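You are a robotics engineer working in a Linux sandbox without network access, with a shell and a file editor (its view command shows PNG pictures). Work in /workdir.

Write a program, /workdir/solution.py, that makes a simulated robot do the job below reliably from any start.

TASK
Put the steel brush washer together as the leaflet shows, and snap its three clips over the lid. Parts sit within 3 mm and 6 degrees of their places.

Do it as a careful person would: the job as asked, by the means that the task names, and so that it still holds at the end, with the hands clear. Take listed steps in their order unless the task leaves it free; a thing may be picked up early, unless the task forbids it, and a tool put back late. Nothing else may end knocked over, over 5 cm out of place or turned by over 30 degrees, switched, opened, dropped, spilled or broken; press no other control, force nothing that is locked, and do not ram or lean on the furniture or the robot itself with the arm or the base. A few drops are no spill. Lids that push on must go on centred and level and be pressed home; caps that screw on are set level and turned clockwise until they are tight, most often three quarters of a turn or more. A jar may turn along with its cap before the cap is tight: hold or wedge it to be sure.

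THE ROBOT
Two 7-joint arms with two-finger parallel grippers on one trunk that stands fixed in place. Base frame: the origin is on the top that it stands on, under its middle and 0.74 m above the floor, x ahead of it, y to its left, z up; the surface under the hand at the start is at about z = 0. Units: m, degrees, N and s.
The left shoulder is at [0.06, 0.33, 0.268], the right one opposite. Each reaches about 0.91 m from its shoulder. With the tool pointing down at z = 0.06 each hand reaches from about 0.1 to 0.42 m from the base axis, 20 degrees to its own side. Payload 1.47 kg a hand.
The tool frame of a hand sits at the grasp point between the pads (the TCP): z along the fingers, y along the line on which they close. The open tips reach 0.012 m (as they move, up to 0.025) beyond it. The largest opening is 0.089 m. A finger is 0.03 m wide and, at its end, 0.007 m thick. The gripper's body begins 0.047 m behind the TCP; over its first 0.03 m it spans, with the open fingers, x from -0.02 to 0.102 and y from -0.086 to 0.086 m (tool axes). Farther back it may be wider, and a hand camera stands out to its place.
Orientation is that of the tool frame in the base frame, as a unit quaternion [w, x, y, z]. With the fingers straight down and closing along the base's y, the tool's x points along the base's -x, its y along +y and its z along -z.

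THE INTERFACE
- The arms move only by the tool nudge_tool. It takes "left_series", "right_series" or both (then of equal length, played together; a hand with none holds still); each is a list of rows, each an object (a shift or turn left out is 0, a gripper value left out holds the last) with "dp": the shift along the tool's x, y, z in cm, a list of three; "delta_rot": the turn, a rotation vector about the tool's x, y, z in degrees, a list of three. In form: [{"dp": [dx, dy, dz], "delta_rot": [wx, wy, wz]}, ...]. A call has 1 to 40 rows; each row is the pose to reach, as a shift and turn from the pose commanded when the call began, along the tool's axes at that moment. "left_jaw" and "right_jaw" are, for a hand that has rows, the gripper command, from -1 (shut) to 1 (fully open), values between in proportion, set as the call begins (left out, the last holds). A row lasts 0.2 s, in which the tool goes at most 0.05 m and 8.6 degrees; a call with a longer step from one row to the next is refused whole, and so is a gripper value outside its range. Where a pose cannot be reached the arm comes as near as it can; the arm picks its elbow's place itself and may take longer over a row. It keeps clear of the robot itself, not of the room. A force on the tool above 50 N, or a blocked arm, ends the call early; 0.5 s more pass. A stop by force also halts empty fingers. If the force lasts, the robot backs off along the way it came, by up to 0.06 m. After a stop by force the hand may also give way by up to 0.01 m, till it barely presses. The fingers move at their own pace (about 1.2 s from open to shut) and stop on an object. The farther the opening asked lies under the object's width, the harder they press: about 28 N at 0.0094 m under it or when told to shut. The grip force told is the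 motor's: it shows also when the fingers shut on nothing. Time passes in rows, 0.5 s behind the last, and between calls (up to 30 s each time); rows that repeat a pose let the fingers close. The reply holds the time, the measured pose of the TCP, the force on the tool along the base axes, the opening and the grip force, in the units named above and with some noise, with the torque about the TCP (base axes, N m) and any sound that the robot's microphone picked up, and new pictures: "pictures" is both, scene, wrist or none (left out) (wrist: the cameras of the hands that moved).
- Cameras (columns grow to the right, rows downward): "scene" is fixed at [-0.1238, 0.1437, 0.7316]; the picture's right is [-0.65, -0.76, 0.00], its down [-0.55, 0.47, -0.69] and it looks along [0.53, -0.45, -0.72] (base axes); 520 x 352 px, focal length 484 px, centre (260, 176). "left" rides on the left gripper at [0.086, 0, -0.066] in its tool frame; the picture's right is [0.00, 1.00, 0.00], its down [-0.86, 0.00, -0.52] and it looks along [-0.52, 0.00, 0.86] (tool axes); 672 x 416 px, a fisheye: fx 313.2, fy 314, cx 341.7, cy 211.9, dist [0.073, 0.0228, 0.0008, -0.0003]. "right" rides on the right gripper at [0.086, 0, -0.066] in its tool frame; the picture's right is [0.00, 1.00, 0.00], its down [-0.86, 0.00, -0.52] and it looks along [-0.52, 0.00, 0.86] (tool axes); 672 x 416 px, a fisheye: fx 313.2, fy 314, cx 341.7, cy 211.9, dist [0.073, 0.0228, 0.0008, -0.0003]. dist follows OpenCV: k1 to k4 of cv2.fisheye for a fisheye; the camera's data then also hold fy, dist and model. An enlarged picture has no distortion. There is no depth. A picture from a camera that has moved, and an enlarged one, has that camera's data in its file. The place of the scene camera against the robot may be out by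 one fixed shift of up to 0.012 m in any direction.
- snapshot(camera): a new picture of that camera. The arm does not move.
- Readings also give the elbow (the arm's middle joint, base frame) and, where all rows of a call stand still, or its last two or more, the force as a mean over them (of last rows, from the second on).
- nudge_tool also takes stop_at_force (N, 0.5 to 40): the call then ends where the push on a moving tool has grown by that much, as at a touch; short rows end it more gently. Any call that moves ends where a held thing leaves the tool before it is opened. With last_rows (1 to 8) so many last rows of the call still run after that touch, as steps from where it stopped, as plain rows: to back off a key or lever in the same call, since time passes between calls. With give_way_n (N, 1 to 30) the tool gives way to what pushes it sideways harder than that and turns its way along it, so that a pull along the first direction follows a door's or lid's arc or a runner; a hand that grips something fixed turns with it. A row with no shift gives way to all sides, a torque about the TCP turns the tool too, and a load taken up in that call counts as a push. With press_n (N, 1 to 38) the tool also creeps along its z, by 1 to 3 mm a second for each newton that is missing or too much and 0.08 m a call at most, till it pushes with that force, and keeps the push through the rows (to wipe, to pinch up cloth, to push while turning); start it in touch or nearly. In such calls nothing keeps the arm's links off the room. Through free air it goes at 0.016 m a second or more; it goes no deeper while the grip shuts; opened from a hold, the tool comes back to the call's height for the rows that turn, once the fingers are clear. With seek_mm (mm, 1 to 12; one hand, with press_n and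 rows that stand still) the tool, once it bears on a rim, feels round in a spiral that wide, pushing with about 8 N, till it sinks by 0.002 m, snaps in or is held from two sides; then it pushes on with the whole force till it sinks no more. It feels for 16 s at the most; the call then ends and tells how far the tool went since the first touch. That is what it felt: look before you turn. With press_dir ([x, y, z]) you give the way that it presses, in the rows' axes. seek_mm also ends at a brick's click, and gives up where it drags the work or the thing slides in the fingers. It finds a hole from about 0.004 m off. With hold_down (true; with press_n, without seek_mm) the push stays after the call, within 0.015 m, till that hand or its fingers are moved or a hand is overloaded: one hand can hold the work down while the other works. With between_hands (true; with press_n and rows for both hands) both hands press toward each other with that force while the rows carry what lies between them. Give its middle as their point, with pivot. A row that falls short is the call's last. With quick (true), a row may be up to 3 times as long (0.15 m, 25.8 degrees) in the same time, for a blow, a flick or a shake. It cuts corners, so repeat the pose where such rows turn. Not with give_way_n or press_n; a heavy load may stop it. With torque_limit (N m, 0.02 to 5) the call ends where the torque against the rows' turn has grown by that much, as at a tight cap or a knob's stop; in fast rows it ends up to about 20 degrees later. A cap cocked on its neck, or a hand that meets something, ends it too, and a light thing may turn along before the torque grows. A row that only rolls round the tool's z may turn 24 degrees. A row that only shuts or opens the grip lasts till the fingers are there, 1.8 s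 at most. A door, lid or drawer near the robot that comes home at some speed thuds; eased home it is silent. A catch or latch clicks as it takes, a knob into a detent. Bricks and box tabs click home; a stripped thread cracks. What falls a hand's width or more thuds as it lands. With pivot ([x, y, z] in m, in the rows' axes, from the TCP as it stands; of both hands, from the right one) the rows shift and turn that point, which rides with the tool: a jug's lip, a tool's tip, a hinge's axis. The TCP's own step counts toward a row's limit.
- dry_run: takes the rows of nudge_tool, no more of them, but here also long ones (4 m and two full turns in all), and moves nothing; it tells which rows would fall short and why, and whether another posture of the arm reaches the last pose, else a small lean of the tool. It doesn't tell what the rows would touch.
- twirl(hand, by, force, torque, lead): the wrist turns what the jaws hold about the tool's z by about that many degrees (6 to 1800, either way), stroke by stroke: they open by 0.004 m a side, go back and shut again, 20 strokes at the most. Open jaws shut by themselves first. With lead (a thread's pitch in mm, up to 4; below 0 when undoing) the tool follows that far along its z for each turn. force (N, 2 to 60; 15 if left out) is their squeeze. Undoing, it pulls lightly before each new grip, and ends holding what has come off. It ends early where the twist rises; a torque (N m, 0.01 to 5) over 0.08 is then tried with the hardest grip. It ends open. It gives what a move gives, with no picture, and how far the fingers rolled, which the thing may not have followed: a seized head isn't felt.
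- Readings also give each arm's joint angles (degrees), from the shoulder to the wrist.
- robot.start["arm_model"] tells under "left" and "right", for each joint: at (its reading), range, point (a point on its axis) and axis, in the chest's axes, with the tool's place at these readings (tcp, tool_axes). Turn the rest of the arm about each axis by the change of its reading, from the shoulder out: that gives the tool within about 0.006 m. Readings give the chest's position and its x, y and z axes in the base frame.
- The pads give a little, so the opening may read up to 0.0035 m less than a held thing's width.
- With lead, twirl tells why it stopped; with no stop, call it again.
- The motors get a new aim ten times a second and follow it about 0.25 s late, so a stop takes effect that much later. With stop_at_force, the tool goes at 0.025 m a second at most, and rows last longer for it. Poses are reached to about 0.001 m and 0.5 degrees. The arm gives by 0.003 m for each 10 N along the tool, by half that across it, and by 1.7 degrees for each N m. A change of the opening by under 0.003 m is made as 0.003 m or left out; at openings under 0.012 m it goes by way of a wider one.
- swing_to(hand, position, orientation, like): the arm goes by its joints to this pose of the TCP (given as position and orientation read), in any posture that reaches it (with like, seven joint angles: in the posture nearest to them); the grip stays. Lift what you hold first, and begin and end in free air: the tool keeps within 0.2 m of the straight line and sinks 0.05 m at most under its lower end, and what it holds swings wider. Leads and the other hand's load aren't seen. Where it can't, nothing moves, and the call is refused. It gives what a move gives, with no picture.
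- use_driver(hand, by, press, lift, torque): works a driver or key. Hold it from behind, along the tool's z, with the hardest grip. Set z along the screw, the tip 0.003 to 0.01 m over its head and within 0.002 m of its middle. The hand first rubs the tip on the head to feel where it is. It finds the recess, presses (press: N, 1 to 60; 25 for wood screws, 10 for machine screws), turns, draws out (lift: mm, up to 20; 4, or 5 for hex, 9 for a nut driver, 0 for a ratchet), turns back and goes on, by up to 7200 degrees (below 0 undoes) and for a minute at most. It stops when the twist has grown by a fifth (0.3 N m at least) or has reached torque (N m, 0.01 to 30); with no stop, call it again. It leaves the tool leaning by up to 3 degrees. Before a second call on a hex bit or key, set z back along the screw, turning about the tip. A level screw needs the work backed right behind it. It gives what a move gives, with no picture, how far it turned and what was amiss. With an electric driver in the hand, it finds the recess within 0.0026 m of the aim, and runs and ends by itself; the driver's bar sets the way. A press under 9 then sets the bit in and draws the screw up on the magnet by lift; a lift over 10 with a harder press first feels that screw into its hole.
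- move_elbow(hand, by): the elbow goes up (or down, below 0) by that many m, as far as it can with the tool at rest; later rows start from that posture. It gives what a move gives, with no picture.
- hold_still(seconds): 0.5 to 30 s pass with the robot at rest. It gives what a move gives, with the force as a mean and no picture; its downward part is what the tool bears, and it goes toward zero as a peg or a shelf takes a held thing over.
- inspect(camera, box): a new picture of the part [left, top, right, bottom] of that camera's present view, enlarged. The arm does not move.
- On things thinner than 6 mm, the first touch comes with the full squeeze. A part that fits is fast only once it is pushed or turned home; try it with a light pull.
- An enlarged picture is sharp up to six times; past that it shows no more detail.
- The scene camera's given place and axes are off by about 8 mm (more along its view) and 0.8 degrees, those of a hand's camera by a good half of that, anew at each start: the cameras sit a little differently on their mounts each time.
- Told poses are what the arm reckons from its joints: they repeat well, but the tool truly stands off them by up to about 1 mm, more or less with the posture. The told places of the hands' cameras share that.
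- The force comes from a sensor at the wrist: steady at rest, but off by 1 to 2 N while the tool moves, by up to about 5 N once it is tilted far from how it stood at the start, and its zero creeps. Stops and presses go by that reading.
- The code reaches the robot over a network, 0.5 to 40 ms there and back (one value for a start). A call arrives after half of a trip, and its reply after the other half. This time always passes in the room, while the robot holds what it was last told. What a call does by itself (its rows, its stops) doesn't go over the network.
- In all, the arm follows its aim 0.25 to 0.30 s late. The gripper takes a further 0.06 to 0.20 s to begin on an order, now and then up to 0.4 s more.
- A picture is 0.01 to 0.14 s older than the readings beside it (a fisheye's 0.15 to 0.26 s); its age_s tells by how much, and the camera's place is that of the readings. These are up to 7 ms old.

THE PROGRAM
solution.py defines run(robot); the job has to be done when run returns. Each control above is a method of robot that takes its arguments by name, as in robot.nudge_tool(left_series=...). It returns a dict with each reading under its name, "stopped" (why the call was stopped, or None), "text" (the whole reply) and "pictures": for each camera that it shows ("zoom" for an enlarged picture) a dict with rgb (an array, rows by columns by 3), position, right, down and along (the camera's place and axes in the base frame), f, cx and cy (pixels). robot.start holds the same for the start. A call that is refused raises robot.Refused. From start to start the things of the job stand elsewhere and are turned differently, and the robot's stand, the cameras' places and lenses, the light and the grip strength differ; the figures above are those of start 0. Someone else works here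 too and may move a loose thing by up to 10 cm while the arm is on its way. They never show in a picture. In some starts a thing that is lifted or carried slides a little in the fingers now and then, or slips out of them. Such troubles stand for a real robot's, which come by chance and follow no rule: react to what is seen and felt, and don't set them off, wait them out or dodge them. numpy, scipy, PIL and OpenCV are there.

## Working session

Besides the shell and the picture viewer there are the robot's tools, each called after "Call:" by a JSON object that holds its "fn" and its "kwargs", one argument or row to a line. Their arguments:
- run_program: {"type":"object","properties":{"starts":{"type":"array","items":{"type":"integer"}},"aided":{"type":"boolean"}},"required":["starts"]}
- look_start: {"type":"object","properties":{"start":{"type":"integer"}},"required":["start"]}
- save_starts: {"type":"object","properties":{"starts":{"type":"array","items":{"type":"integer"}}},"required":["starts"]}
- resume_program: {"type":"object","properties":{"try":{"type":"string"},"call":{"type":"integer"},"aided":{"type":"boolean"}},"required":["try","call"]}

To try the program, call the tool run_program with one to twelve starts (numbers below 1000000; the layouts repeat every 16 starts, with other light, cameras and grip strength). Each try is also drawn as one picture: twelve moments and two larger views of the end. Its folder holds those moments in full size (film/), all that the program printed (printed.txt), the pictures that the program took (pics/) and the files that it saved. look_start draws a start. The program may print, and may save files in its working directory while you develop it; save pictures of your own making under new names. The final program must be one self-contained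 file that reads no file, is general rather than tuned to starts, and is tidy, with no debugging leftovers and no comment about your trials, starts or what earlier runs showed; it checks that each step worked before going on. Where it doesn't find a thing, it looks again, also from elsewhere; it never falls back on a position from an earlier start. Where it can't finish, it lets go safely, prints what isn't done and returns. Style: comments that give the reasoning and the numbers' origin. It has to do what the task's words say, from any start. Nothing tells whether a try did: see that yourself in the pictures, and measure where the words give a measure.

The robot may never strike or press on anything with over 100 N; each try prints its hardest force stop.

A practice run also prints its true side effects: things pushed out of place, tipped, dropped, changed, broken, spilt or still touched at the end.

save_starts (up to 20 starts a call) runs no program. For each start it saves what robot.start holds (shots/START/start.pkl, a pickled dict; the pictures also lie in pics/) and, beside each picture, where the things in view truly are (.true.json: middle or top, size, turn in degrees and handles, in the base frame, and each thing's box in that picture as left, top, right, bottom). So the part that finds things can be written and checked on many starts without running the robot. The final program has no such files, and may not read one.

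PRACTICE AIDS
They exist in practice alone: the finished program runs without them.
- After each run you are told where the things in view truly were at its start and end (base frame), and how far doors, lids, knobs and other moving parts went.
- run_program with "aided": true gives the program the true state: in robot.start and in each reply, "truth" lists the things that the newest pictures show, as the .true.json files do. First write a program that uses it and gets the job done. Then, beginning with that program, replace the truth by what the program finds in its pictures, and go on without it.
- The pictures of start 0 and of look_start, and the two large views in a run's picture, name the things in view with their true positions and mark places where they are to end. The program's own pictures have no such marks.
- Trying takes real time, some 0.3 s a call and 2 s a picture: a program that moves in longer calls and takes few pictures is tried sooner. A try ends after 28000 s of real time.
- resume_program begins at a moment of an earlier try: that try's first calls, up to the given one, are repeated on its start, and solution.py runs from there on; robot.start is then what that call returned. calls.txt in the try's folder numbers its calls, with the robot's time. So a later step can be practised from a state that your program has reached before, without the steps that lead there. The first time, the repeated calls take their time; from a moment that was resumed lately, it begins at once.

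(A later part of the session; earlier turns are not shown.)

View /workdir/pics/a.png

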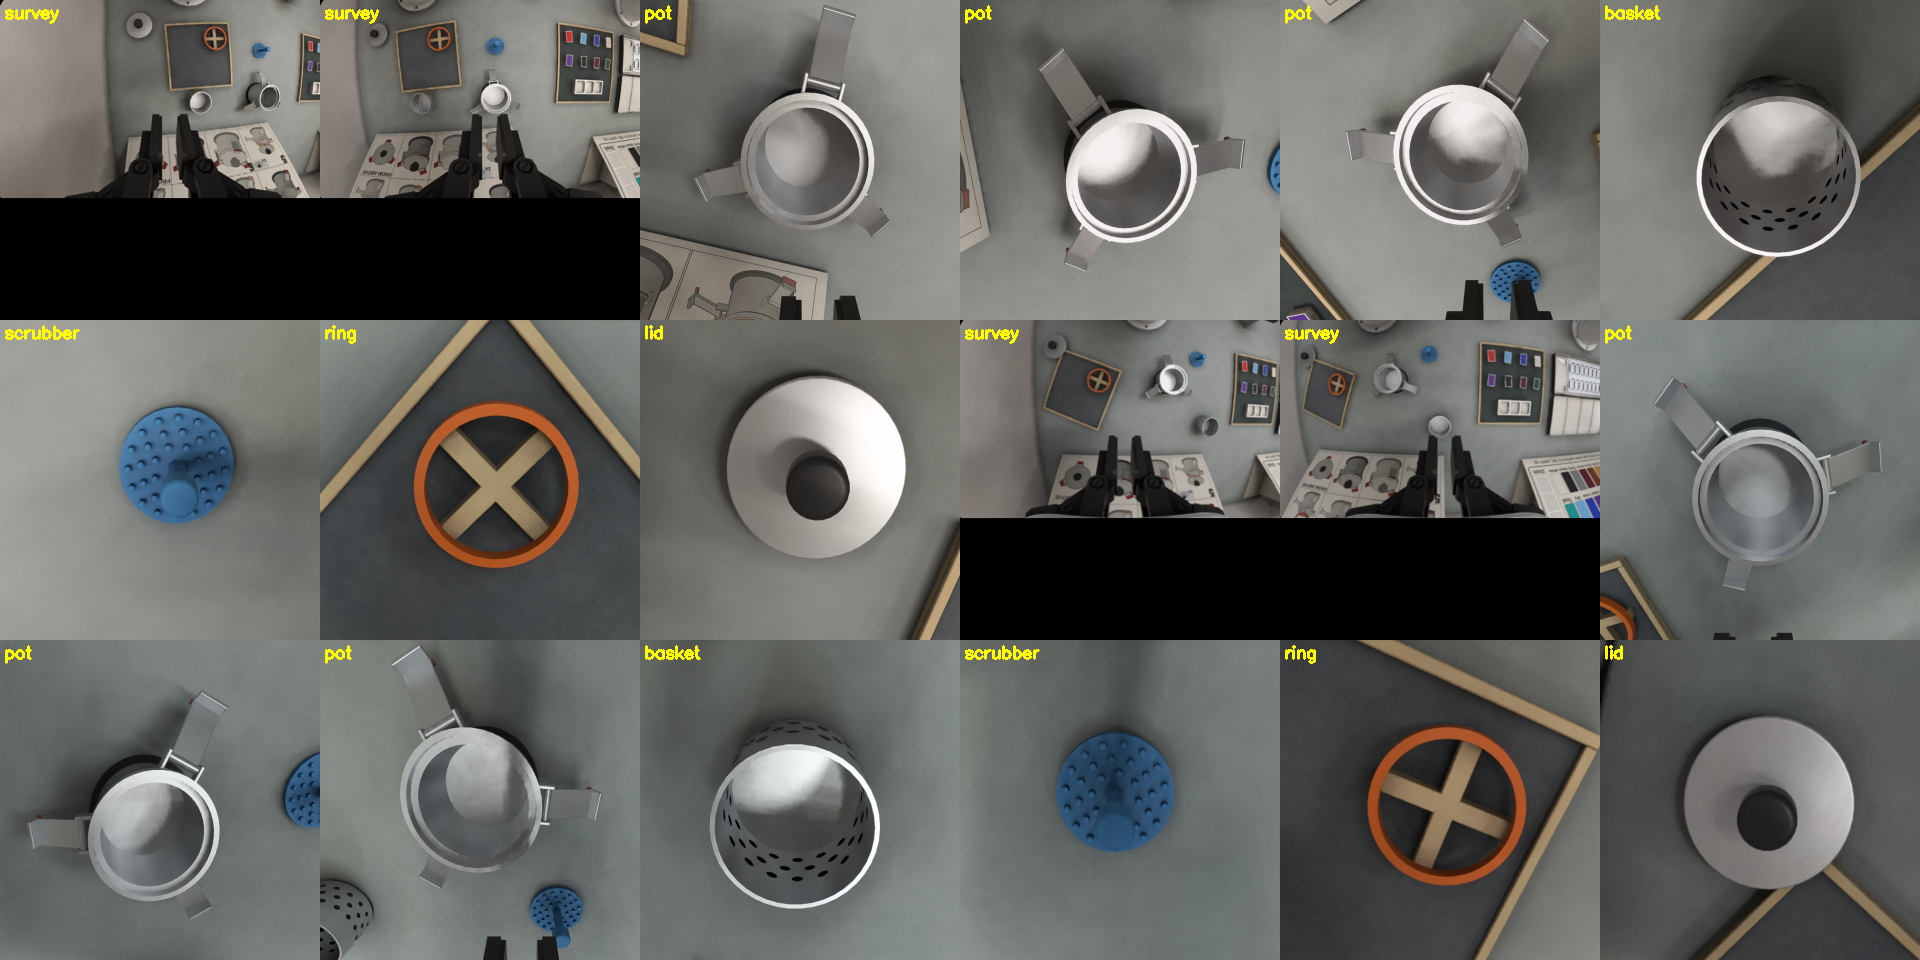

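```bash
cd /workdir && ls && wc -l src/* && cat src/a_geom.py src/b_kin.py
```

```text
collect.py
data.py
e1.py
e10.py
e11.py
e12.py
e13.py
e14.py
e2.py
e3.py
e4.py
e5.py
e6.py
e7.py
e8.py
e9.py
k0.py
kin.py
last.sh
layouts.py
lib0.py
m1.py
m2.py
m3.py
m4.py
m5.py
meas.py
mk.sh
mont.py
ov.py
pics
runs
shots
solution.py
src
start0
summ.py
t_ik.py
t_plan.py
tile.py
   78 src/a_geom.py
  131 src/b_kin.py
  134 src/c_plan.py
   26 src/d_see.py
  114 src/e_arm.py
  483 total
"""Put the steel brush washer together and snap its three clips.

The leaflet's order is basket, scrubber, sealing ring, lid, clips. Every part is
round, so each is found by fitting its circles to the edges in the hand cameras'
pictures. A clip is taken by its sides and turned up about its hinge. Its catch
takes more force than the jaws give and the pot is light, so one hand pushes it
home while the other backs the pot.

Units: metres, degrees and newtons, in the base frame.
"""
import itertools
from dataclasses import dataclass, field

import cv2
import numpy as np
from scipy.optimize import least_squares
from scipy.spatial.distance import cdist
from scipy.spatial.transform import Rotation

MM = 0.001
UP = np.array([0.0, 0.0, 1.0])
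SIDES = ('right', 'left')


class Stuck(Exception):
    """A step did not work; the text says why."""


# ------------------------------------------------------------------ geometry

def unit(v):
    return v / np.linalg.norm(v, axis=-1, keepdims=True)


def about(axis, angle):
    """Rotation matrices about the axis 'x', 'y' or 'z'; angle may be an array."""
    angle = np.radians(angle)
    k = 'xyz'.index(axis)
    i, j = (k + 1) % 3, (k + 2) % 3
    R = np.zeros(np.shape(angle) + (3, 3))
    R[..., k, k] = 1
    R[..., i, i] = R[..., j, j] = np.cos(angle)
    R[..., j, i] = np.sin(angle)
    R[..., i, j] = -R[..., j, i]
    return R


def turned(rotvec):
    return Rotation.from_rotvec(rotvec).as_matrix()


def rotvec(R):
    return Rotation.from_matrix(R).as_rotvec()


def slant(heading, lean=90.0):
    """The unit vector that leans from straight up toward a heading."""
    return (about('z', heading) @ about('y', lean))[..., 2]


def attitude(heading, lean=0.0, spin=0.0, sideways=0.0):
    """A tool frame with the fingers down and the wrist leaning toward a heading.

    With no spin the camera is on the side of that heading and the jaws close across it.
    """
    return (about('z', heading) @ about('y', lean) @ about('x', sideways)
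            @ about('z', spin) @ np.diag([1.0, -1.0, -1.0]))


def between(a, b, n):
    """n poses from after pose a up to pose b, evenly spaced; a pose is (point, frame)."""
    turn = rotvec(a[1].T @ b[1])
    return [(a[0] + (b[0] - a[0]) * s, a[1] @ turned(turn * s)) for s in np.arange(1, n + 1) / n]


def tip_reach(opening):
    """How far the fingertips stand beyond the TCP: they swing on 55 mm links, from 12 to 25 mm."""
    return np.sqrt(0.055 ** 2 - (opening / 2 - 0.0089) ** 2) - 0.030


# ------------------------------------------------------------------ the arms' build

# The arm of robot.start['arm_model'] with all joints at zero, from its shoulder. It then
# points straight up, and its joints turn about z and y by turns.
SHOULDER = {'left': np.array([0.06, 0.33, 0.268]), 'right': np.array([0.06, -0.33, 0.268])}
JOINT_SIGN = {'left': np.array([-1, 1, -1, 1, -1, 1, -1]), 'right': np.ones(7)}
JOINT_POINT = np.array([[0, 0, 0], [0, 0, 0], [0, 0, .293], [.0525, 0, .293],
                        [-.025, 0, .6355], [-.025, 0, .6355], [-.101, 0, .7325]])
JOINT_LOW = np.array([-175, -116, -175, -3, -175, -95, -175])
JOINT_HIGH = np.array([175, 118, 175, 181, 175, 178, 175])
TCP_POINT, TCP_FRAME = np.array([-.101, 0, .8823]), np.diag([-1.0, -1.0, 1.0])

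# The robot's bulk as rods (link, end, end, radius), measured in the scene camera's pictures.
# Link 0 is the column under the shoulder; HAND and FINGERS are given in the tool frame.
HAND, FINGERS = 8, 9
RODS = [
    (0, (0, 0, -.25), (0, 0, 0), .056),
    (2, (0, .07, -.01), (0, .07, .10), .05), (2, (0, .03, .13), (0, 0, .21), .045),
    (3, (0, 0, .25), (.0525, 0, .293), .05),
    (4, (.0525, -.06, .293), (-.025, -.055, .365), .048), (4, (-.025, 0, .39), (-.025, 0, .5), .043),
    (5, (-.025, -.02, .55), (-.025, -.04, .6355), .04),
    (6, (-.025, .01, .6355), (-.101, 0, .6355), .043), (6, (-.101, 0, .68), (-.101, 0, .73), .045),
    (HAND, (0, -.012, -.11), (0, .012, -.11), .04), (HAND, (0, -.03, -.066), (0, .03, -.066), .022),
    (HAND, (-.04, 0, -.088), (-.04, 0, -.112), .018),
    (HAND, (.05, 0, -.088), (.07, 0, -.085), .014), (HAND, (.092, 0, -.085), (.092, 0, -.075), .022),
    (FINGERS, (0, -.03, -.03), (0, .03, -.03), .018), (FINGERS, (0, -.008, .008), (0, .008, .008), .018),
]
# The scene camera's post and its foot stand between the arms, in the base frame.
POST = [(0, (-.01, 0, .1), (-.15, 0, .65), .03), (0, (-.1, 0, .06), (.02, 0, .06), .06)]


def rods_to_balls(rods):
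    """Link, centre and radius of overlapping balls that fill the rods."""
    balls = []
    for link, a, b, radius in rods:
        count = int(np.linalg.norm(np.subtract(a, b)) / (1.2 * radius)) + 2
        for centre in np.linspace(a, b, count):
            balls.append((link, TCP_POINT + TCP_FRAME @ centre if link >= HAND else centre, radius))
    return [np.array(column) for column in zip(*balls)]


BALL_LINK, BALL_CENTRE, BALL_RADIUS = rods_to_balls(RODS)
_, POST_CENTRE, POST_RADIUS = rods_to_balls(POST)
# Balls of one arm that can meet: the column or upper arm with what lies past the elbow,
# and the forearm with the hand.
_near, _far = BALL_LINK[:, None], BALL_LINK[None, :]
SELF_PAIRS = np.nonzero((_near == 0) & (_far >= 4) | (_near == 2) & (_far >= 5)
                        | np.isin(_near, (3, 4)) & (_far >= HAND))


def link_frames(side, q):
    """Rotation and shift of links 0 to 7 for each row of joint angles."""
    R, t = np.tile(np.eye(3), (len(q), 1, 1)), np.tile(SHOULDER[side], (len(q), 1))
    frames = [(R, t)]
    for axis, point, angle in zip('zyzyzyz', JOINT_POINT, (q * JOINT_SIGN[side]).T):
        turn = R @ about(axis, angle)
        R, t = turn, t + (R - turn) @ point
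        frames.append((R, t))
    return frames


def tool_poses(frames):
    R, t = frames[-1]
    return t + R @ TCP_POINT, R @ TCP_FRAME


def ball_centres(side, q):
    frames = link_frames(side, q)
    return np.stack([frames[min(link, 7)][1] + frames[min(link, 7)][0] @ centre
                     for link, centre in zip(BALL_LINK, BALL_CENTRE)], 1)


def postures(side, p, R):
    """Joint angles that put the tool at a pose, for joint 7 in steps of 6 degrees.

    Joint 7 fixes the wrist's centre, whose distance from the shoulder gives the elbow's
    angle. The forearm must lie square to joint 6, which leaves two places for the elbow.
    """
    def triad(a, b):
        a, normal = unit(a), unit(np.cross(a, b))
        return np.stack([a, normal, np.cross(a, normal)], -1)

    q7 = np.arange(-174.0, 180, 6)
    link6 = R @ TCP_FRAME @ about('z', -q7)
    wrist, axis6 = p - link6 @ (TCP_POINT - JOINT_POINT[5]) - SHOULDER[side], link6[..., 1]
    upper, fore = JOINT_POINT[3], JOINT_POINT[4] - JOINT_POINT[3]
    flat = wrist - axis6 * np.sum(wrist * axis6, 1, keepdims=True)
    found = []
    with np.errstate(invalid='ignore'):
        bend = np.arccos((np.sum(wrist ** 2, 1) - upper @ upper - fore @ fore)
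                         / (2 * np.linalg.norm(upper) * np.linalg.norm(fore)))
        q4 = np.degrees(np.arctan2(upper[0], upper[2]) - np.arctan2(fore[0], fore[2]) + bend)
        elbow = about('y', q4)
        span, along = upper + elbow @ fore, elbow[..., 2]
        swivel = np.arccos(np.sum(span * along, 1) / np.linalg.norm(flat, axis=1))[:, None]
        for way, s in itertools.product((1, -1), repeat=2):
            axis5 = np.cos(swivel) * unit(flat) + way * np.sin(swivel) * np.cross(axis6, unit(flat))
            A = triad(wrist, axis5) @ triad(span, along).swapaxes(1, 2)
            W = (A @ elbow).swapaxes(1, 2) @ link6
            q1, q2, q3, q5, q6 = np.degrees([
                np.arctan2(s * A[:, 1, 2], s * A[:, 0, 2]), s * np.arccos(A[:, 2, 2]),
                np.arctan2(s * A[:, 2, 1], -s * A[:, 2, 0]),
                np.arctan2(-W[:, 0, 1], W[:, 1, 1]), np.arctan2(-W[:, 2, 0], W[:, 2, 2])])
            found.append(np.stack([q1, q2, q3, q4, q5, q6, q7], 1) * JOINT_SIGN[side])
    q = np.concatenate(found)
    return q[joint_reserve(q) > 3]


def joint_reserve(q):
    return np.minimum(q - JOINT_LOW, JOINT_HIGH - q).min(-1)


def follow(side, q, p, R):
    """The postures that rows lead to from q, and how far they miss the nearby poses (p, R).

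    The robot follows rows with the least joint motion, as the damped pseudo-inverse does.
    """
    for _ in range(3):
        frames = link_frames(side, q)
        now, frame = tool_poses(frames)
        columns = []
        for k, (turn, shift) in enumerate(frames[1:]):
            axis = turn[..., 2 - k % 2] * JOINT_SIGN[side][k]
            columns.append(np.hstack([np.cross(axis, now - shift - turn @ JOINT_POINT[k]), axis]))
        J = np.stack(columns, -1)
        error = np.hstack([p - now, np.cross(frame, R, axis=-2).sum(-1) / 2])
        step = J.swapaxes(1, 2) @ np.linalg.solve(J @ J.swapaxes(1, 2) + 1e-4 * np.eye(6), error[..., None])
        q = q + np.degrees(step[..., 0])
    return q, np.linalg.norm(error, axis=1)
```

```bash
cd /workdir && cat src/c_plan.py src/d_see.py src/e_arm.py
```

```text
# ------------------------------------------------------------------ planning

CARD_HEIGHT, CARD_LEAN = 0.27, np.radians(36)   # the leaflet is a tent card that leans away
TRAVEL_FLOOR = 0.1                              # over the finished washer, which is 0.09 high
AMPLE = 0.03                                    # a clearance that needs no bettering


@dataclass
class Room:
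    """What the arms must keep off, besides the robot; the robot itself does not watch for it."""
    wall: float                                 # y of the wall on the right
    card: np.ndarray                            # the cards' foot line: x = card[0] + card[1] * y
    things: list = field(default_factory=list)  # upright cylinders (x, y, radius, height)

    def clearance(self, side, q, other=None, floor=None):
        """For each posture, the least gap to the room, the robot and the other arm's balls.

        At work the fingers are among the things on purpose; a floor holds for them as well.
        """
        centres = ball_centres(side, q)
        a, b = SELF_PAIRS
        own = np.linalg.norm(centres[:, a] - centres[:, b], axis=-1) - BALL_RADIUS[a] - BALL_RADIUS[b]
        moving = BALL_LINK > 0
        centres, radius = centres[:, moving], BALL_RADIUS[moving]
        x, y, z = np.moveaxis(centres, -1, 0)
        to_card = (self.card[0] + self.card[1] * y - x) * np.cos(CARD_LEAN) + z * np.sin(CARD_LEAN)
        gap = np.minimum(y - self.wall, np.maximum(to_card, z - CARD_HEIGHT))
        fixed, size = POST_CENTRE, POST_RADIUS
        if other is not None:
            fixed, size = np.vstack([fixed, other]), np.r_[size, BALL_RADIUS]
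        gap = np.minimum(gap, (cdist(centres.reshape(-1, 3), fixed) - size).min(1).reshape(gap.shape))
        if floor is not None:
            gap = np.minimum(gap, z - floor + AMPLE)
        below = z - 0.022                       # the trays and what lies in them
        for tx, ty, reach, height in self.things:
            out, over = np.hypot(x - tx, y - ty) - reach, z - height
            below = np.minimum(below, np.hypot(np.maximum(out, 0), np.maximum(over, 0)))
        gap = np.where(BALL_LINK[moving] == FINGERS, gap, np.minimum(gap, below + 0.01))
        # The robot itself keeps its links a little apart, and falls short rather than close in.
        return np.minimum((gap - radius).min(1), own.min(1) - 0.01)


@dataclass
class Route:
    """One way to do a piece of work: the tool's poses in turn, and how much worse than ideal it is."""
    poses: list
    cost: float = 0.0
    choice: tuple = ()


@dataclass
class Plan:
    side: str
    route: Route
    joints: np.ndarray      # the posture at each pose of the route
    gap: float              # the least clearance on the way
    cost: float


def plans(room, side, routes, q_now, other=None, stay=False):
    """Plans for one arm, best first. The routes have equally many poses.

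    With stay, the arm keeps its posture and each route begins at its present pose.
    """
    def worth(gap, reserve):
        # A clearance that falls from AMPLE to nothing costs 3, as does a joint near its limit.
        return 3 * (np.maximum(1 - gap / AMPLE, 0) ** 2 + np.maximum(1 - reserve / 15, 0) ** 2)

    def cheapest(cost, most):
        # Only a few postures a route, so that the shortlist stays varied.
        order = np.argsort(cost)
        return np.concatenate([order[which[order] == k][:most] for k in np.unique(which)])

    entries = [q_now[None] if stay else postures(side, *route.poses[0]) for route in routes]
    q, which = np.concatenate(entries), np.repeat(np.arange(len(routes)), [len(e) for e in entries])
    if not len(q):
        return []
    # The other costs: swinging far, and an elbow that hangs low over the table.
    elbow = SHOULDER[side][2] + 0.3 * np.cos(np.radians(q[:, 1]))
    base = (np.array([route.cost for route in routes])[which]
            + np.abs(q - q_now).sum(1) / 1200 + 2 * np.maximum(0.45 - elbow, 0))
    gap, reserve = room.clearance(side, q, other), joint_reserve(q)
    if stay:
        gap, reserve = np.full_like(gap, AMPLE), np.full_like(gap, 15)
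    keep = cheapest(base + worth(gap, reserve), max(8, 600 // len(routes)))
    q, which, base, gap, reserve = (v[keep] for v in (q, which, base, gap, reserve))
    joints = [q]
    for k in range(1, len(routes[0].poses)):
        legs = [(route.poses[k - 1], route.poses[k]) for route in routes]
        count = 1 + int(max(np.linalg.norm(b[0] - a[0]) / 0.04 + np.linalg.norm(rotvec(a[1].T @ b[1])) / 0.25
                            for a, b in legs))
        for step in zip(*(between(a, b, count) for a, b in legs)):
            q, miss = follow(side, q, *(np.array(v)[which] for v in zip(*step)))
            gap = np.minimum(gap, room.clearance(side, q, other))
            reserve = np.where(miss > 0.003, -1, np.minimum(reserve, joint_reserve(q)))
        joints.append(q)
    joints, cost = np.stack(joints, 1), base + worth(gap, reserve)
    return [Plan(side, routes[which[i]], joints[i], gap[i], cost[i])
            for i in np.argsort(cost) if gap[i] > 0 and reserve[i] > 2]


def swing_path(room, side, start, goal, other, rng):
    """Postures to pass, the goal included, so that straight moves of the joints stay clear."""
    ends = room.clearance(side, np.array([start, goal]), other, TRAVEL_FLOOR)

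    def gaps(a, b, count=16):
        q = a[:, None] + (b - a)[:, None] * np.linspace(0, 1, count)[:, None]
        return room.clearance(side, q.reshape(-1, 7), other, TRAVEL_FLOOR).reshape(len(q), -1).min(1)

    # The way need not be roomier than its ends.
    wanted = min(0.8 * AMPLE, ends.min() - 0.003)
    if gaps(start[None], goal[None], 40)[0] > wanted:
        return [goal]
    best = (-np.inf, None)
    for spread in (15, 25, 40, 60):
        via = start + (goal - start) * rng.uniform(0, 1, (400, 1)) + rng.normal(0, spread, (400, 7))
        via = via[(joint_reserve(via) > 8) & (room.clearance(side, via, other, TRAVEL_FLOOR) > AMPLE)]
        if not len(via):
            continue
        via = via[np.argsort(np.linalg.norm(via - start, axis=1) + np.linalg.norm(via - goal, axis=1))][:120]
        out, back = gaps(start[None], via), gaps(via, goal[None])
        ways = [([v], min(a, b)) for v, a, b in zip(via, out, back)]
        for i, j in itertools.product(np.argsort(-np.minimum(out, wanted), kind='stable')[:8],
                                      np.argsort(-np.minimum(back, wanted), kind='stable')[:8]):
            ways.append(([via[i], via[j]], min(out[i], back[j], gaps(via[[i]], via[[j]])[0])))
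        for way, gap in ways:
            if gap >= wanted:
                return way + [goal]
            best = max(best, (gap, way), key=lambda pair: pair[0])
    if best[0] > 0.003:
        return best[1] + [goal]
    raise Stuck(f'the {side} arm has no clear way')


class View:
    def __init__(self, picture, arm):
        self.picture, self.rgb = picture, picture['rgb']
        self.tool, self.opening = arm.pose, arm.opening
        self.set_mount(np.zeros(6) if arm.mount is None else arm.mount)

    def set_mount(self, mount):
        axes = np.column_stack([self.picture[k] for k in ('right', 'down', 'along')])
        self.position, self.axes = self.picture['position'] + axes @ mount[:3], axes @ turned(mount[3:])

    def project(self, points):
        lens = self.picture
        x, y, z = np.moveaxis((points - self.position) @ self.axes, -1, 0)
        if 'dist' in lens:
            r = np.hypot(x, y) + 1e-9
            angle = np.arctan2(r, z)
            gain = angle * np.polyval([*lens['dist'][::-1], 1], angle ** 2) / r
        else:
            gain = 1 / np.maximum(z, 1e-3)
        return np.stack([lens['cx'] - 0.5 + lens['f'] * x * gain,
                         lens['cy'] - 0.5 + lens.get('fy', lens['f']) * y * gain], -1)

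    def scale(self, point):
        return self.picture['f'] / np.linalg.norm(point - self.position)


# ------------------------------------------------------------------ moving

FULL_OPENING = 0.0888
CAMERA_PLACE = np.array([0.086, 0.0, -0.066])   # in the tool frame
# Out of the way, each arm stands up in the plane of its own column, hand over the cards' height.
REST = {'right': np.array([90.0, -5, -90, 70, 0, 110, 120]),
        'left': np.array([-10.0, -25, 0, 105, 0, 100, -150])}


class Arm:
    """One arm with its readings. Moves start from the measured pose, so no error adds up."""

    def __init__(self, robot, side):
        self.robot, self.side = robot, side
        self.mount = None                       # the camera's offset from its told place
        self.lens = robot.start['pictures'][side]
        self.read(robot.start)
        # The camera's told axes in the tool frame.
        self.camera_axes = self.R.T @ np.column_stack([self.lens[k] for k in ('right', 'down', 'along')])

    def read(self, reply):
        w, x, y, z = reply[f'{self.side}_orientation']
        self.R = Rotation.from_quat([x, y, z, w]).as_matrix()
        self.p = np.array(reply[f'{self.side}_position'])
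        self.q = np.array(reply[f'{self.side}_joint angles'])
        self.force = np.array(reply[f'{self.side}_contact_force'])
        self.opening = reply[f'{self.side}_grip_width']
        return reply

    @property
    def pose(self):
        return self.p, self.R

    def balls(self):
        return ball_centres(self.side, self.q[None])[0]

    def series(self, poses):
        return [{'dp': (100 * self.R.T @ (p - self.p)).tolist(),
                 'delta_rot': np.degrees(rotvec(self.R.T @ R)).tolist()} for p, R in poses]

    def steps(self, poses, pace):
        """The way through the poses, cut into rows of at most pace and 6 degrees."""
        rows = [self.pose]
        for pose in poses:
            length = max(np.linalg.norm(pose[0] - rows[-1][0]) / pace,
                         np.degrees(np.linalg.norm(rotvec(rows[-1][1].T @ pose[1]))) / 6)
            rows += between(rows[-1], pose, int(length) + 1)
        return rows[1:]

    def move(self, *poses, pace=0.025, touch=None):
        """Go through the poses. With touch, go slowly, stop at that force and tell if it did."""
        rows = self.steps(poses, pace)
        rows += [rows[-1]] * 2                  # the arm lags its aim by more than a row
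        options = {} if touch is None else {'stop_at_force': touch}
        for k in range(0, len(rows), 40):
            reply = self.read(self.robot.nudge_tool(
                **{f'{self.side}_series': self.series(rows[k:k + 40])}, **options))
            if reply['stopped']:
                if touch is None:
                    raise Stuck(reply['stopped'])
                return True
        if np.linalg.norm(self.p - poses[-1][0]) > 0.012:
            raise Stuck(f'the {self.side} arm fell short')
        return False

    def reach(self, pose):
        """Go to a nearby pose and take out the millimetre or so by which the arm misses it."""
        for _ in range(4):
            if (np.linalg.norm(self.p - pose[0]) < 0.3 * MM
                    and np.linalg.norm(rotvec(self.R.T @ pose[1])) < np.radians(0.3)):
                break
            self.move(pose, pace=0.015)

    def shift(self, by, **options):
        return self.move((self.p + by, self.R), **options)

    def jaws(self, opening):
        """Set the opening; the rows outlast the fingers' travel, 1.2 s over all, and their delay."""
        rows = 3 + int(7 * abs(opening - self.opening) / FULL_OPENING)
        self.read(self.robot.nudge_tool(**{f'{self.side}_series': [{'dp': [0, 0, 0]}] * rows,
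                                           f'{self.side}_jaw': 2 * opening / FULL_OPENING - 1}))

    def can_follow(self, poses):
        """Ask the robot, which knows its own shape best, whether rows would reach the poses."""
        reply = self.robot.dry_run(**{f'{self.side}_series': self.series(poses)})
        return 'every row is in reach' in reply['text']

    def swing(self, goal):
        """Go to a posture, in hops so short that the robot's own way stays near the straight one."""
        hops = 1 + int(np.abs(goal - self.q).max() / 70)
        for q in np.linspace(self.q, goal, hops + 1)[1:]:
            (p,), (R,) = tool_poses(link_frames(self.side, q[None]))
            x, y, z, w = Rotation.from_matrix(R).as_quat().tolist()
            try:
                reply = self.read(self.robot.swing_to(hand=self.side, position=p.tolist(),
                                                      orientation=[w, x, y, z], like=q.tolist()))
            except self.robot.Refused as refusal:
                raise Stuck(f'swing refused: {refusal}') from None
            if reply['stopped']:
                raise Stuck(reply['stopped'])

    def view(self, point=None, radius=None):
        """A picture from the hand; given a point, an enlargement of what lies within radius of it."""
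        if point is None:
            return View(self.robot.snapshot(camera=self.side)['pictures'][self.side], self)
        told = dict(self.lens, position=self.p + self.R @ CAMERA_PLACE)
        told['right'], told['down'], told['along'] = (self.R @ self.camera_axes).T
        whole = View(told, self)
        centre, half = whole.project(point), radius * whole.scale(point)
        size = np.array(whole.rgb.shape[1::-1])
        box = np.r_[np.clip(centre - half, 0, size - 40), np.clip(centre + half, 40, size)]
        return View(self.robot.inspect(camera=self.side, box=[int(v) for v in box])['pictures']['zoom'], self)
```

```bash
cd /workdir && cat collect.py data.py layouts.py t_plan.py
```

```text
import pickle,time
NAMES={'pot':'steel brush washer','basket':'sieve basket','scrubber':'blue scrubber','ring':'orange sealing ring','lid':'brush washer lid'}
def run(robot):
    rng=np.random.default_rng(0);T={};out=[]
    def note(o):
        for x in o.get('truth',[]): T[x['name']]=x
    note(robot.start)
    snap,insp=robot.snapshot,robot.inspect
    class R:
        def __getattr__(s,k):
            f=getattr(robot,k)
            if k not in('snapshot','inspect'): return f
            def g(**kw):
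                o=f(**kw);note(o);return o
            return g
    arms={k:Arm(R(),k) for k in SIDES};other={'left':arms['right'],'right':arms['left']}
    room=Room(-.5,np.array([.45,0]))
    def go(a,q):
        for w in swing_path(room,a.side,a.q,q,other[a.side].balls(),rng):
            q0=a.q;a.swing(w)
    def visit(routes,sides=SIDES):
        P=[]
        for k in sides: P+=plans(room,k,routes,arms[k].q,ball_centres(other[k].side,REST[other[k].side][None])[0])[:3]
        P.sort(key=lambda p:p.cost)
        for p in P:
            a=arms[p.side];o=other[p.side]
            try:
                if abs(o.q-REST[o.side]).max()>15: go(o,REST[o.side])
                go(a,p.joints[0]);return a,p
            except Stuck as e: print('STUCK',e)
    def keep(tag,v,a): out.append(dict(tag=tag,picture=v.picture,tool=v.tool,opening=v.opening,side=a.side,truth=dict(T)))
    for a in arms.values(): a.jaws(.012)
    for y in (-.39,-.15):
        rs=[]
        for h in range(0,360,30):
            Rr=attitude(h,-20);rs.append(Route([(np.array([.29,y,.39])-Rr@CAMERA_PLACE,Rr)],abs(np.sin(np.radians(h)))+(h<90 or h>270)*.5,(h,)))
        a,p=visit(rs,['right']);a.move(p.route.poses[0]);keep('survey',a.view(),a)
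    room.wall=T['large pan tray']['centre'][1]-.697
    L=T['brush washer leaflet'];an=np.radians(L['yaw']+90);c=np.array(L['centre'][:2])-.0965*np.array([np.cos(an),np.sin(an)]);k=-np.tan(an);room.card=np.array([c[0]-k*c[1],k])
    for n,name in NAMES.items():
        c=np.array(T[name]['centre']);rs=[]
        for h in range(0,360,20):
            for lean in (0,12,-12):
                if n=='pot': rs+=[Route([(np.r_[c[:2],z]-b*slant(h+d)+s*slant(h+d+90),attitude(h+d,lean)) for d,z,b,s in ((0,.16,.04,0),(70,.2,.03,.03),(140,.14,.05,-.02))],abs(lean)/20,(h,lean))]
                else: rs+=[Route([(np.r_[c[:2],.14]-.03*slant(h),attitude(h,lean))],abs(lean)/20,(h,lean))]
        a,p=visit(rs)
        for pose in p.route.poses:
            a.move(pose)
            if n!='pot' or pose is p.route.poses[0]: keep(n+'_wide',a.view(),a)
            keep(n,a.view(np.array(T[name]['centre']),.085 if n=='pot' else .055),a)
    for o in out: o['picture']=dict(o['picture'],rgb=cv2.imencode('.png',o['picture']['rgb'])[1])
    pickle.dump(out,open('data.pkl','wb'))
import pickle,glob,cv2,numpy as np
def load(run):
    D=pickle.load(open(run+'/data.pkl','rb'))
    for o in D: o['picture']['rgb']=cv2.imdecode(o['picture']['rgb'],1)
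    return D
import pickle,json,glob,numpy as np
def layout(s):
    d=pickle.load(open(f'/workdir/shots/{s}/start.pkl','rb'))
    T={}
    for f in glob.glob(f'/workdir/shots/{s}/pics/*.true.json'):
        t=json.load(open(f));t=t['things'] if isinstance(t,dict) else t
        for x in t:T[x['name']]=x
    return d,T
NAMES={'pot':'steel brush washer','basket':'sieve basket','scrubber':'blue scrubber','ring':'orange sealing ring','lid':'brush washer lid'}
def pot_axis(T):
    t=T['steel brush washer'];a=np.radians(t['yaw']-90)
    return np.array(t['centre'][:2])-.0043*np.array([np.cos(a),np.sin(a)]),t['yaw']-90
if __name__=='__main__':
  for s in range(16):
    d,T=layout(s)
    g=lambda n:[round(a,3) for a in T[n]['centre'][:2]] if n in T else None
    P=[T[k]['pivot'][:2] for k in T if 'clip' in k]
    print(s,*[(k[0],g(n)) for k,n in NAMES.items()],'leaf',g('brush washer leaflet'),T.get('brush washer leaflet',{}).get('yaw'),'pan',g('large pan tray'),(np.mean(P,0)-pot_axis(T)[0]).round(4) if len(P)==3 else '')
  print(d.keys()); print(d['pictures']['left'].keys())
import sys,time
exec(''.join(open(f'src/{n}.py').read() for n in ('a_geom','b_kin','c_plan')))
from layouts import *
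def true_room(T):
    wall=T['large pan tray']['centre'][1]-.697
    L=T.get('brush washer leaflet')
    if L is None: return Room(wall,np.array([.50,0]))
    a=np.radians(L['yaw']+90);c=np.array(L['centre'][:2])-.0965*np.array([np.cos(a),np.sin(a)]);k=-np.tan(a)
    return Room(wall,np.array([c[0]-k*c[1],k]))
PARKP={'left':(np.array([.25,.38,.35]),attitude(180)),'right':(np.array([.33,-.37,.5]),attitude(180))}
LEANS=(0,-12,12)
def part_routes(c,gz,pot,pz,leans=(0,)):
    out=[]
    for side in SIDES:
      rs=[];B=SHOULDER[side][:2]
      a0,a1=[np.degrees(np.arctan2(*(v-B)[::-1])) for v in (c,pot)];r0,r1=[np.linalg.norm(v-B) for v in (c,pot)]
      for h in range(0,360,20):
       for lean in leans:
        for dh in (0,-60,60):
          hs=[h+(a1-a0+dh)*s for s in (0,.3,.65,1)];R=[attitude(x,lean) for x in hs]
          g=np.r_[c,gz];t=np.r_[pot,pz];z=gz+.085
          via=[(np.r_[B,z]+slant(a0+(a1-a0)*s)*max(.22,r0+(r1-r0)*s),Rr) for s,Rr in zip((.3,.65),R[1:3])]
          rs.append(Route([(g+UP*.1,R[0]),(g,R[0]),(g+UP*.085,R[0]),*via,(np.r_[pot,z],R[3]),(t,R[3])],abs(lean)/20+abs(dh)/200,(h,lean,dh)))
      out.append(rs)
    return out
def clip_pose(pot,az,spin,th,lam):
    piv=np.r_[pot,.042]+.039*slant(az)
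    return piv+.0285*slant(az,th)+.006*slant(az,lam+90)+.018*slant(az,lam),attitude(az,lam,spin)
def clip_routes(pot,az):
    rs=[]
    for spin in (0,180):
        for mid in (0,-8,8,16):
            P=[]
            for th in (115,80,45):
                P+=[clip_pose(pot,az,spin,th-s,mid+18-s) for s in (0,18,36)]
            R=P[0][1]
            rs.append(Route([(P[0][0]+UP*.09,R)]+P+[(P[-1][0]+UP*.05,P[-1][1])],abs(mid)/20,(spin,mid)))
    return rs
def paddle_routes(pot,az,r,h):
    rs=[]
    for spin in (90,-90):
        for lean in (15,8,25):
            for sw in (0,-15,15):
                R=attitude(az,lean,spin,sw);p=np.r_[pot,h]+r*slant(az)+.007*slant(az,90+lean)-R[:,2]*.0243
                rs.append(Route([(p+.01*slant(az)+UP*.06,R),(p+.01*slant(az),R),(p-.006*slant(az),R)],abs(lean-15)/30+abs(sw)/30,(spin,lean,sw)))
    return rs
if __name__=='__main__':
  rng=np.random.default_rng(0)
  for s in map(int,sys.argv[1:]):
    t0=time.time();d,T=layout(s);room=true_room(T);pot,az0=pot_axis(T)
    q={k:np.array(d[k+'_joint angles']) for k in SIDES}
    park={'right':np.array([90,-5,-90,60,0,100,0.]),'left':np.array([-10,-20,0,100,0,100,-170.])}
    oth={k:ball_centres(o,park[o][None])[0] for k,o in zip(SIDES,SIDES[::-1])}
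    print('==',s,'wall %.2f'%room.wall,room.card.round(2),park['right'].round())
    room.things=[(*pot,.036,.069)]
    for n,gz,pz in (('basket',.06,.065),('scrubber',.062,.073),('ring',.04,.086),('lid',.037,.097)):
        c=np.array(T[NAMES[n]]['centre'][:2]);o=[]
        if np.linalg.norm(c-SHOULDER['right'][:2])>.26: continue
        for side,rs in zip(SIDES,part_routes(c,gz,pot,pz,LEANS if np.linalg.norm(c-SHOULDER['right'][:2])<.21 else (0,))):
            P=plans(room,side,rs,park[side],oth[side])
            o.append('%s %.2f gap %.0f %s %s'%(side[0],P[0].cost,P[0].gap*1e3,P[0].route.choice,P[0].joints[1].round().astype(int)) if P else side[0]+' none')
        print('  ',n,c,' | '.join(o))
    room.things+=[(*pot,.011,.09)]
    for k in range(3 if s in(1,3,8,12,13) else 0):
        az=az0+120*k;o=[]
        for side in SIDES:
            P=plans(room,side,clip_routes(pot,az),park[side],oth[side])
            o.append('%s %.2f gap %.0f %s'%(side[0],P[0].cost,P[0].gap*1e3,P[0].route.choice) if P else side[0]+' none')
        best=(9,None)
        for a,b in (SIDES,SIDES[::-1]):
            A=plans(room,a,paddle_routes(pot,az,.051,.0685),park[a])[:150];B=plans(room,b,paddle_routes(pot,az+180,.033,.0625),park[b])[:150]
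            if not A or not B: continue
            for pa in A[:60]:
                ca=ball_centres(a,pa.joints[-1:])[0]
                g=room.clearance(b,np.array([p.joints[-1] for p in B]),ca)
                c=pa.cost+np.array([p.cost for p in B])+3*np.maximum(1-g/AMPLE,0)**2;j=c.argmin()
                if c[j]<best[0]: best=(c[j],a,pa.route.choice,B[j].route.choice,'gaps %.0f %.0f %.0f'%(pa.gap*1e3,B[j].gap*1e3,g[j]*1e3))
        print('   clip %4.0f'%(az%360),' | '.join(o),' || %.2f'%best[0],*best[1:])
    print('   t %.0f'%(time.time()-t0),flush=True)
```

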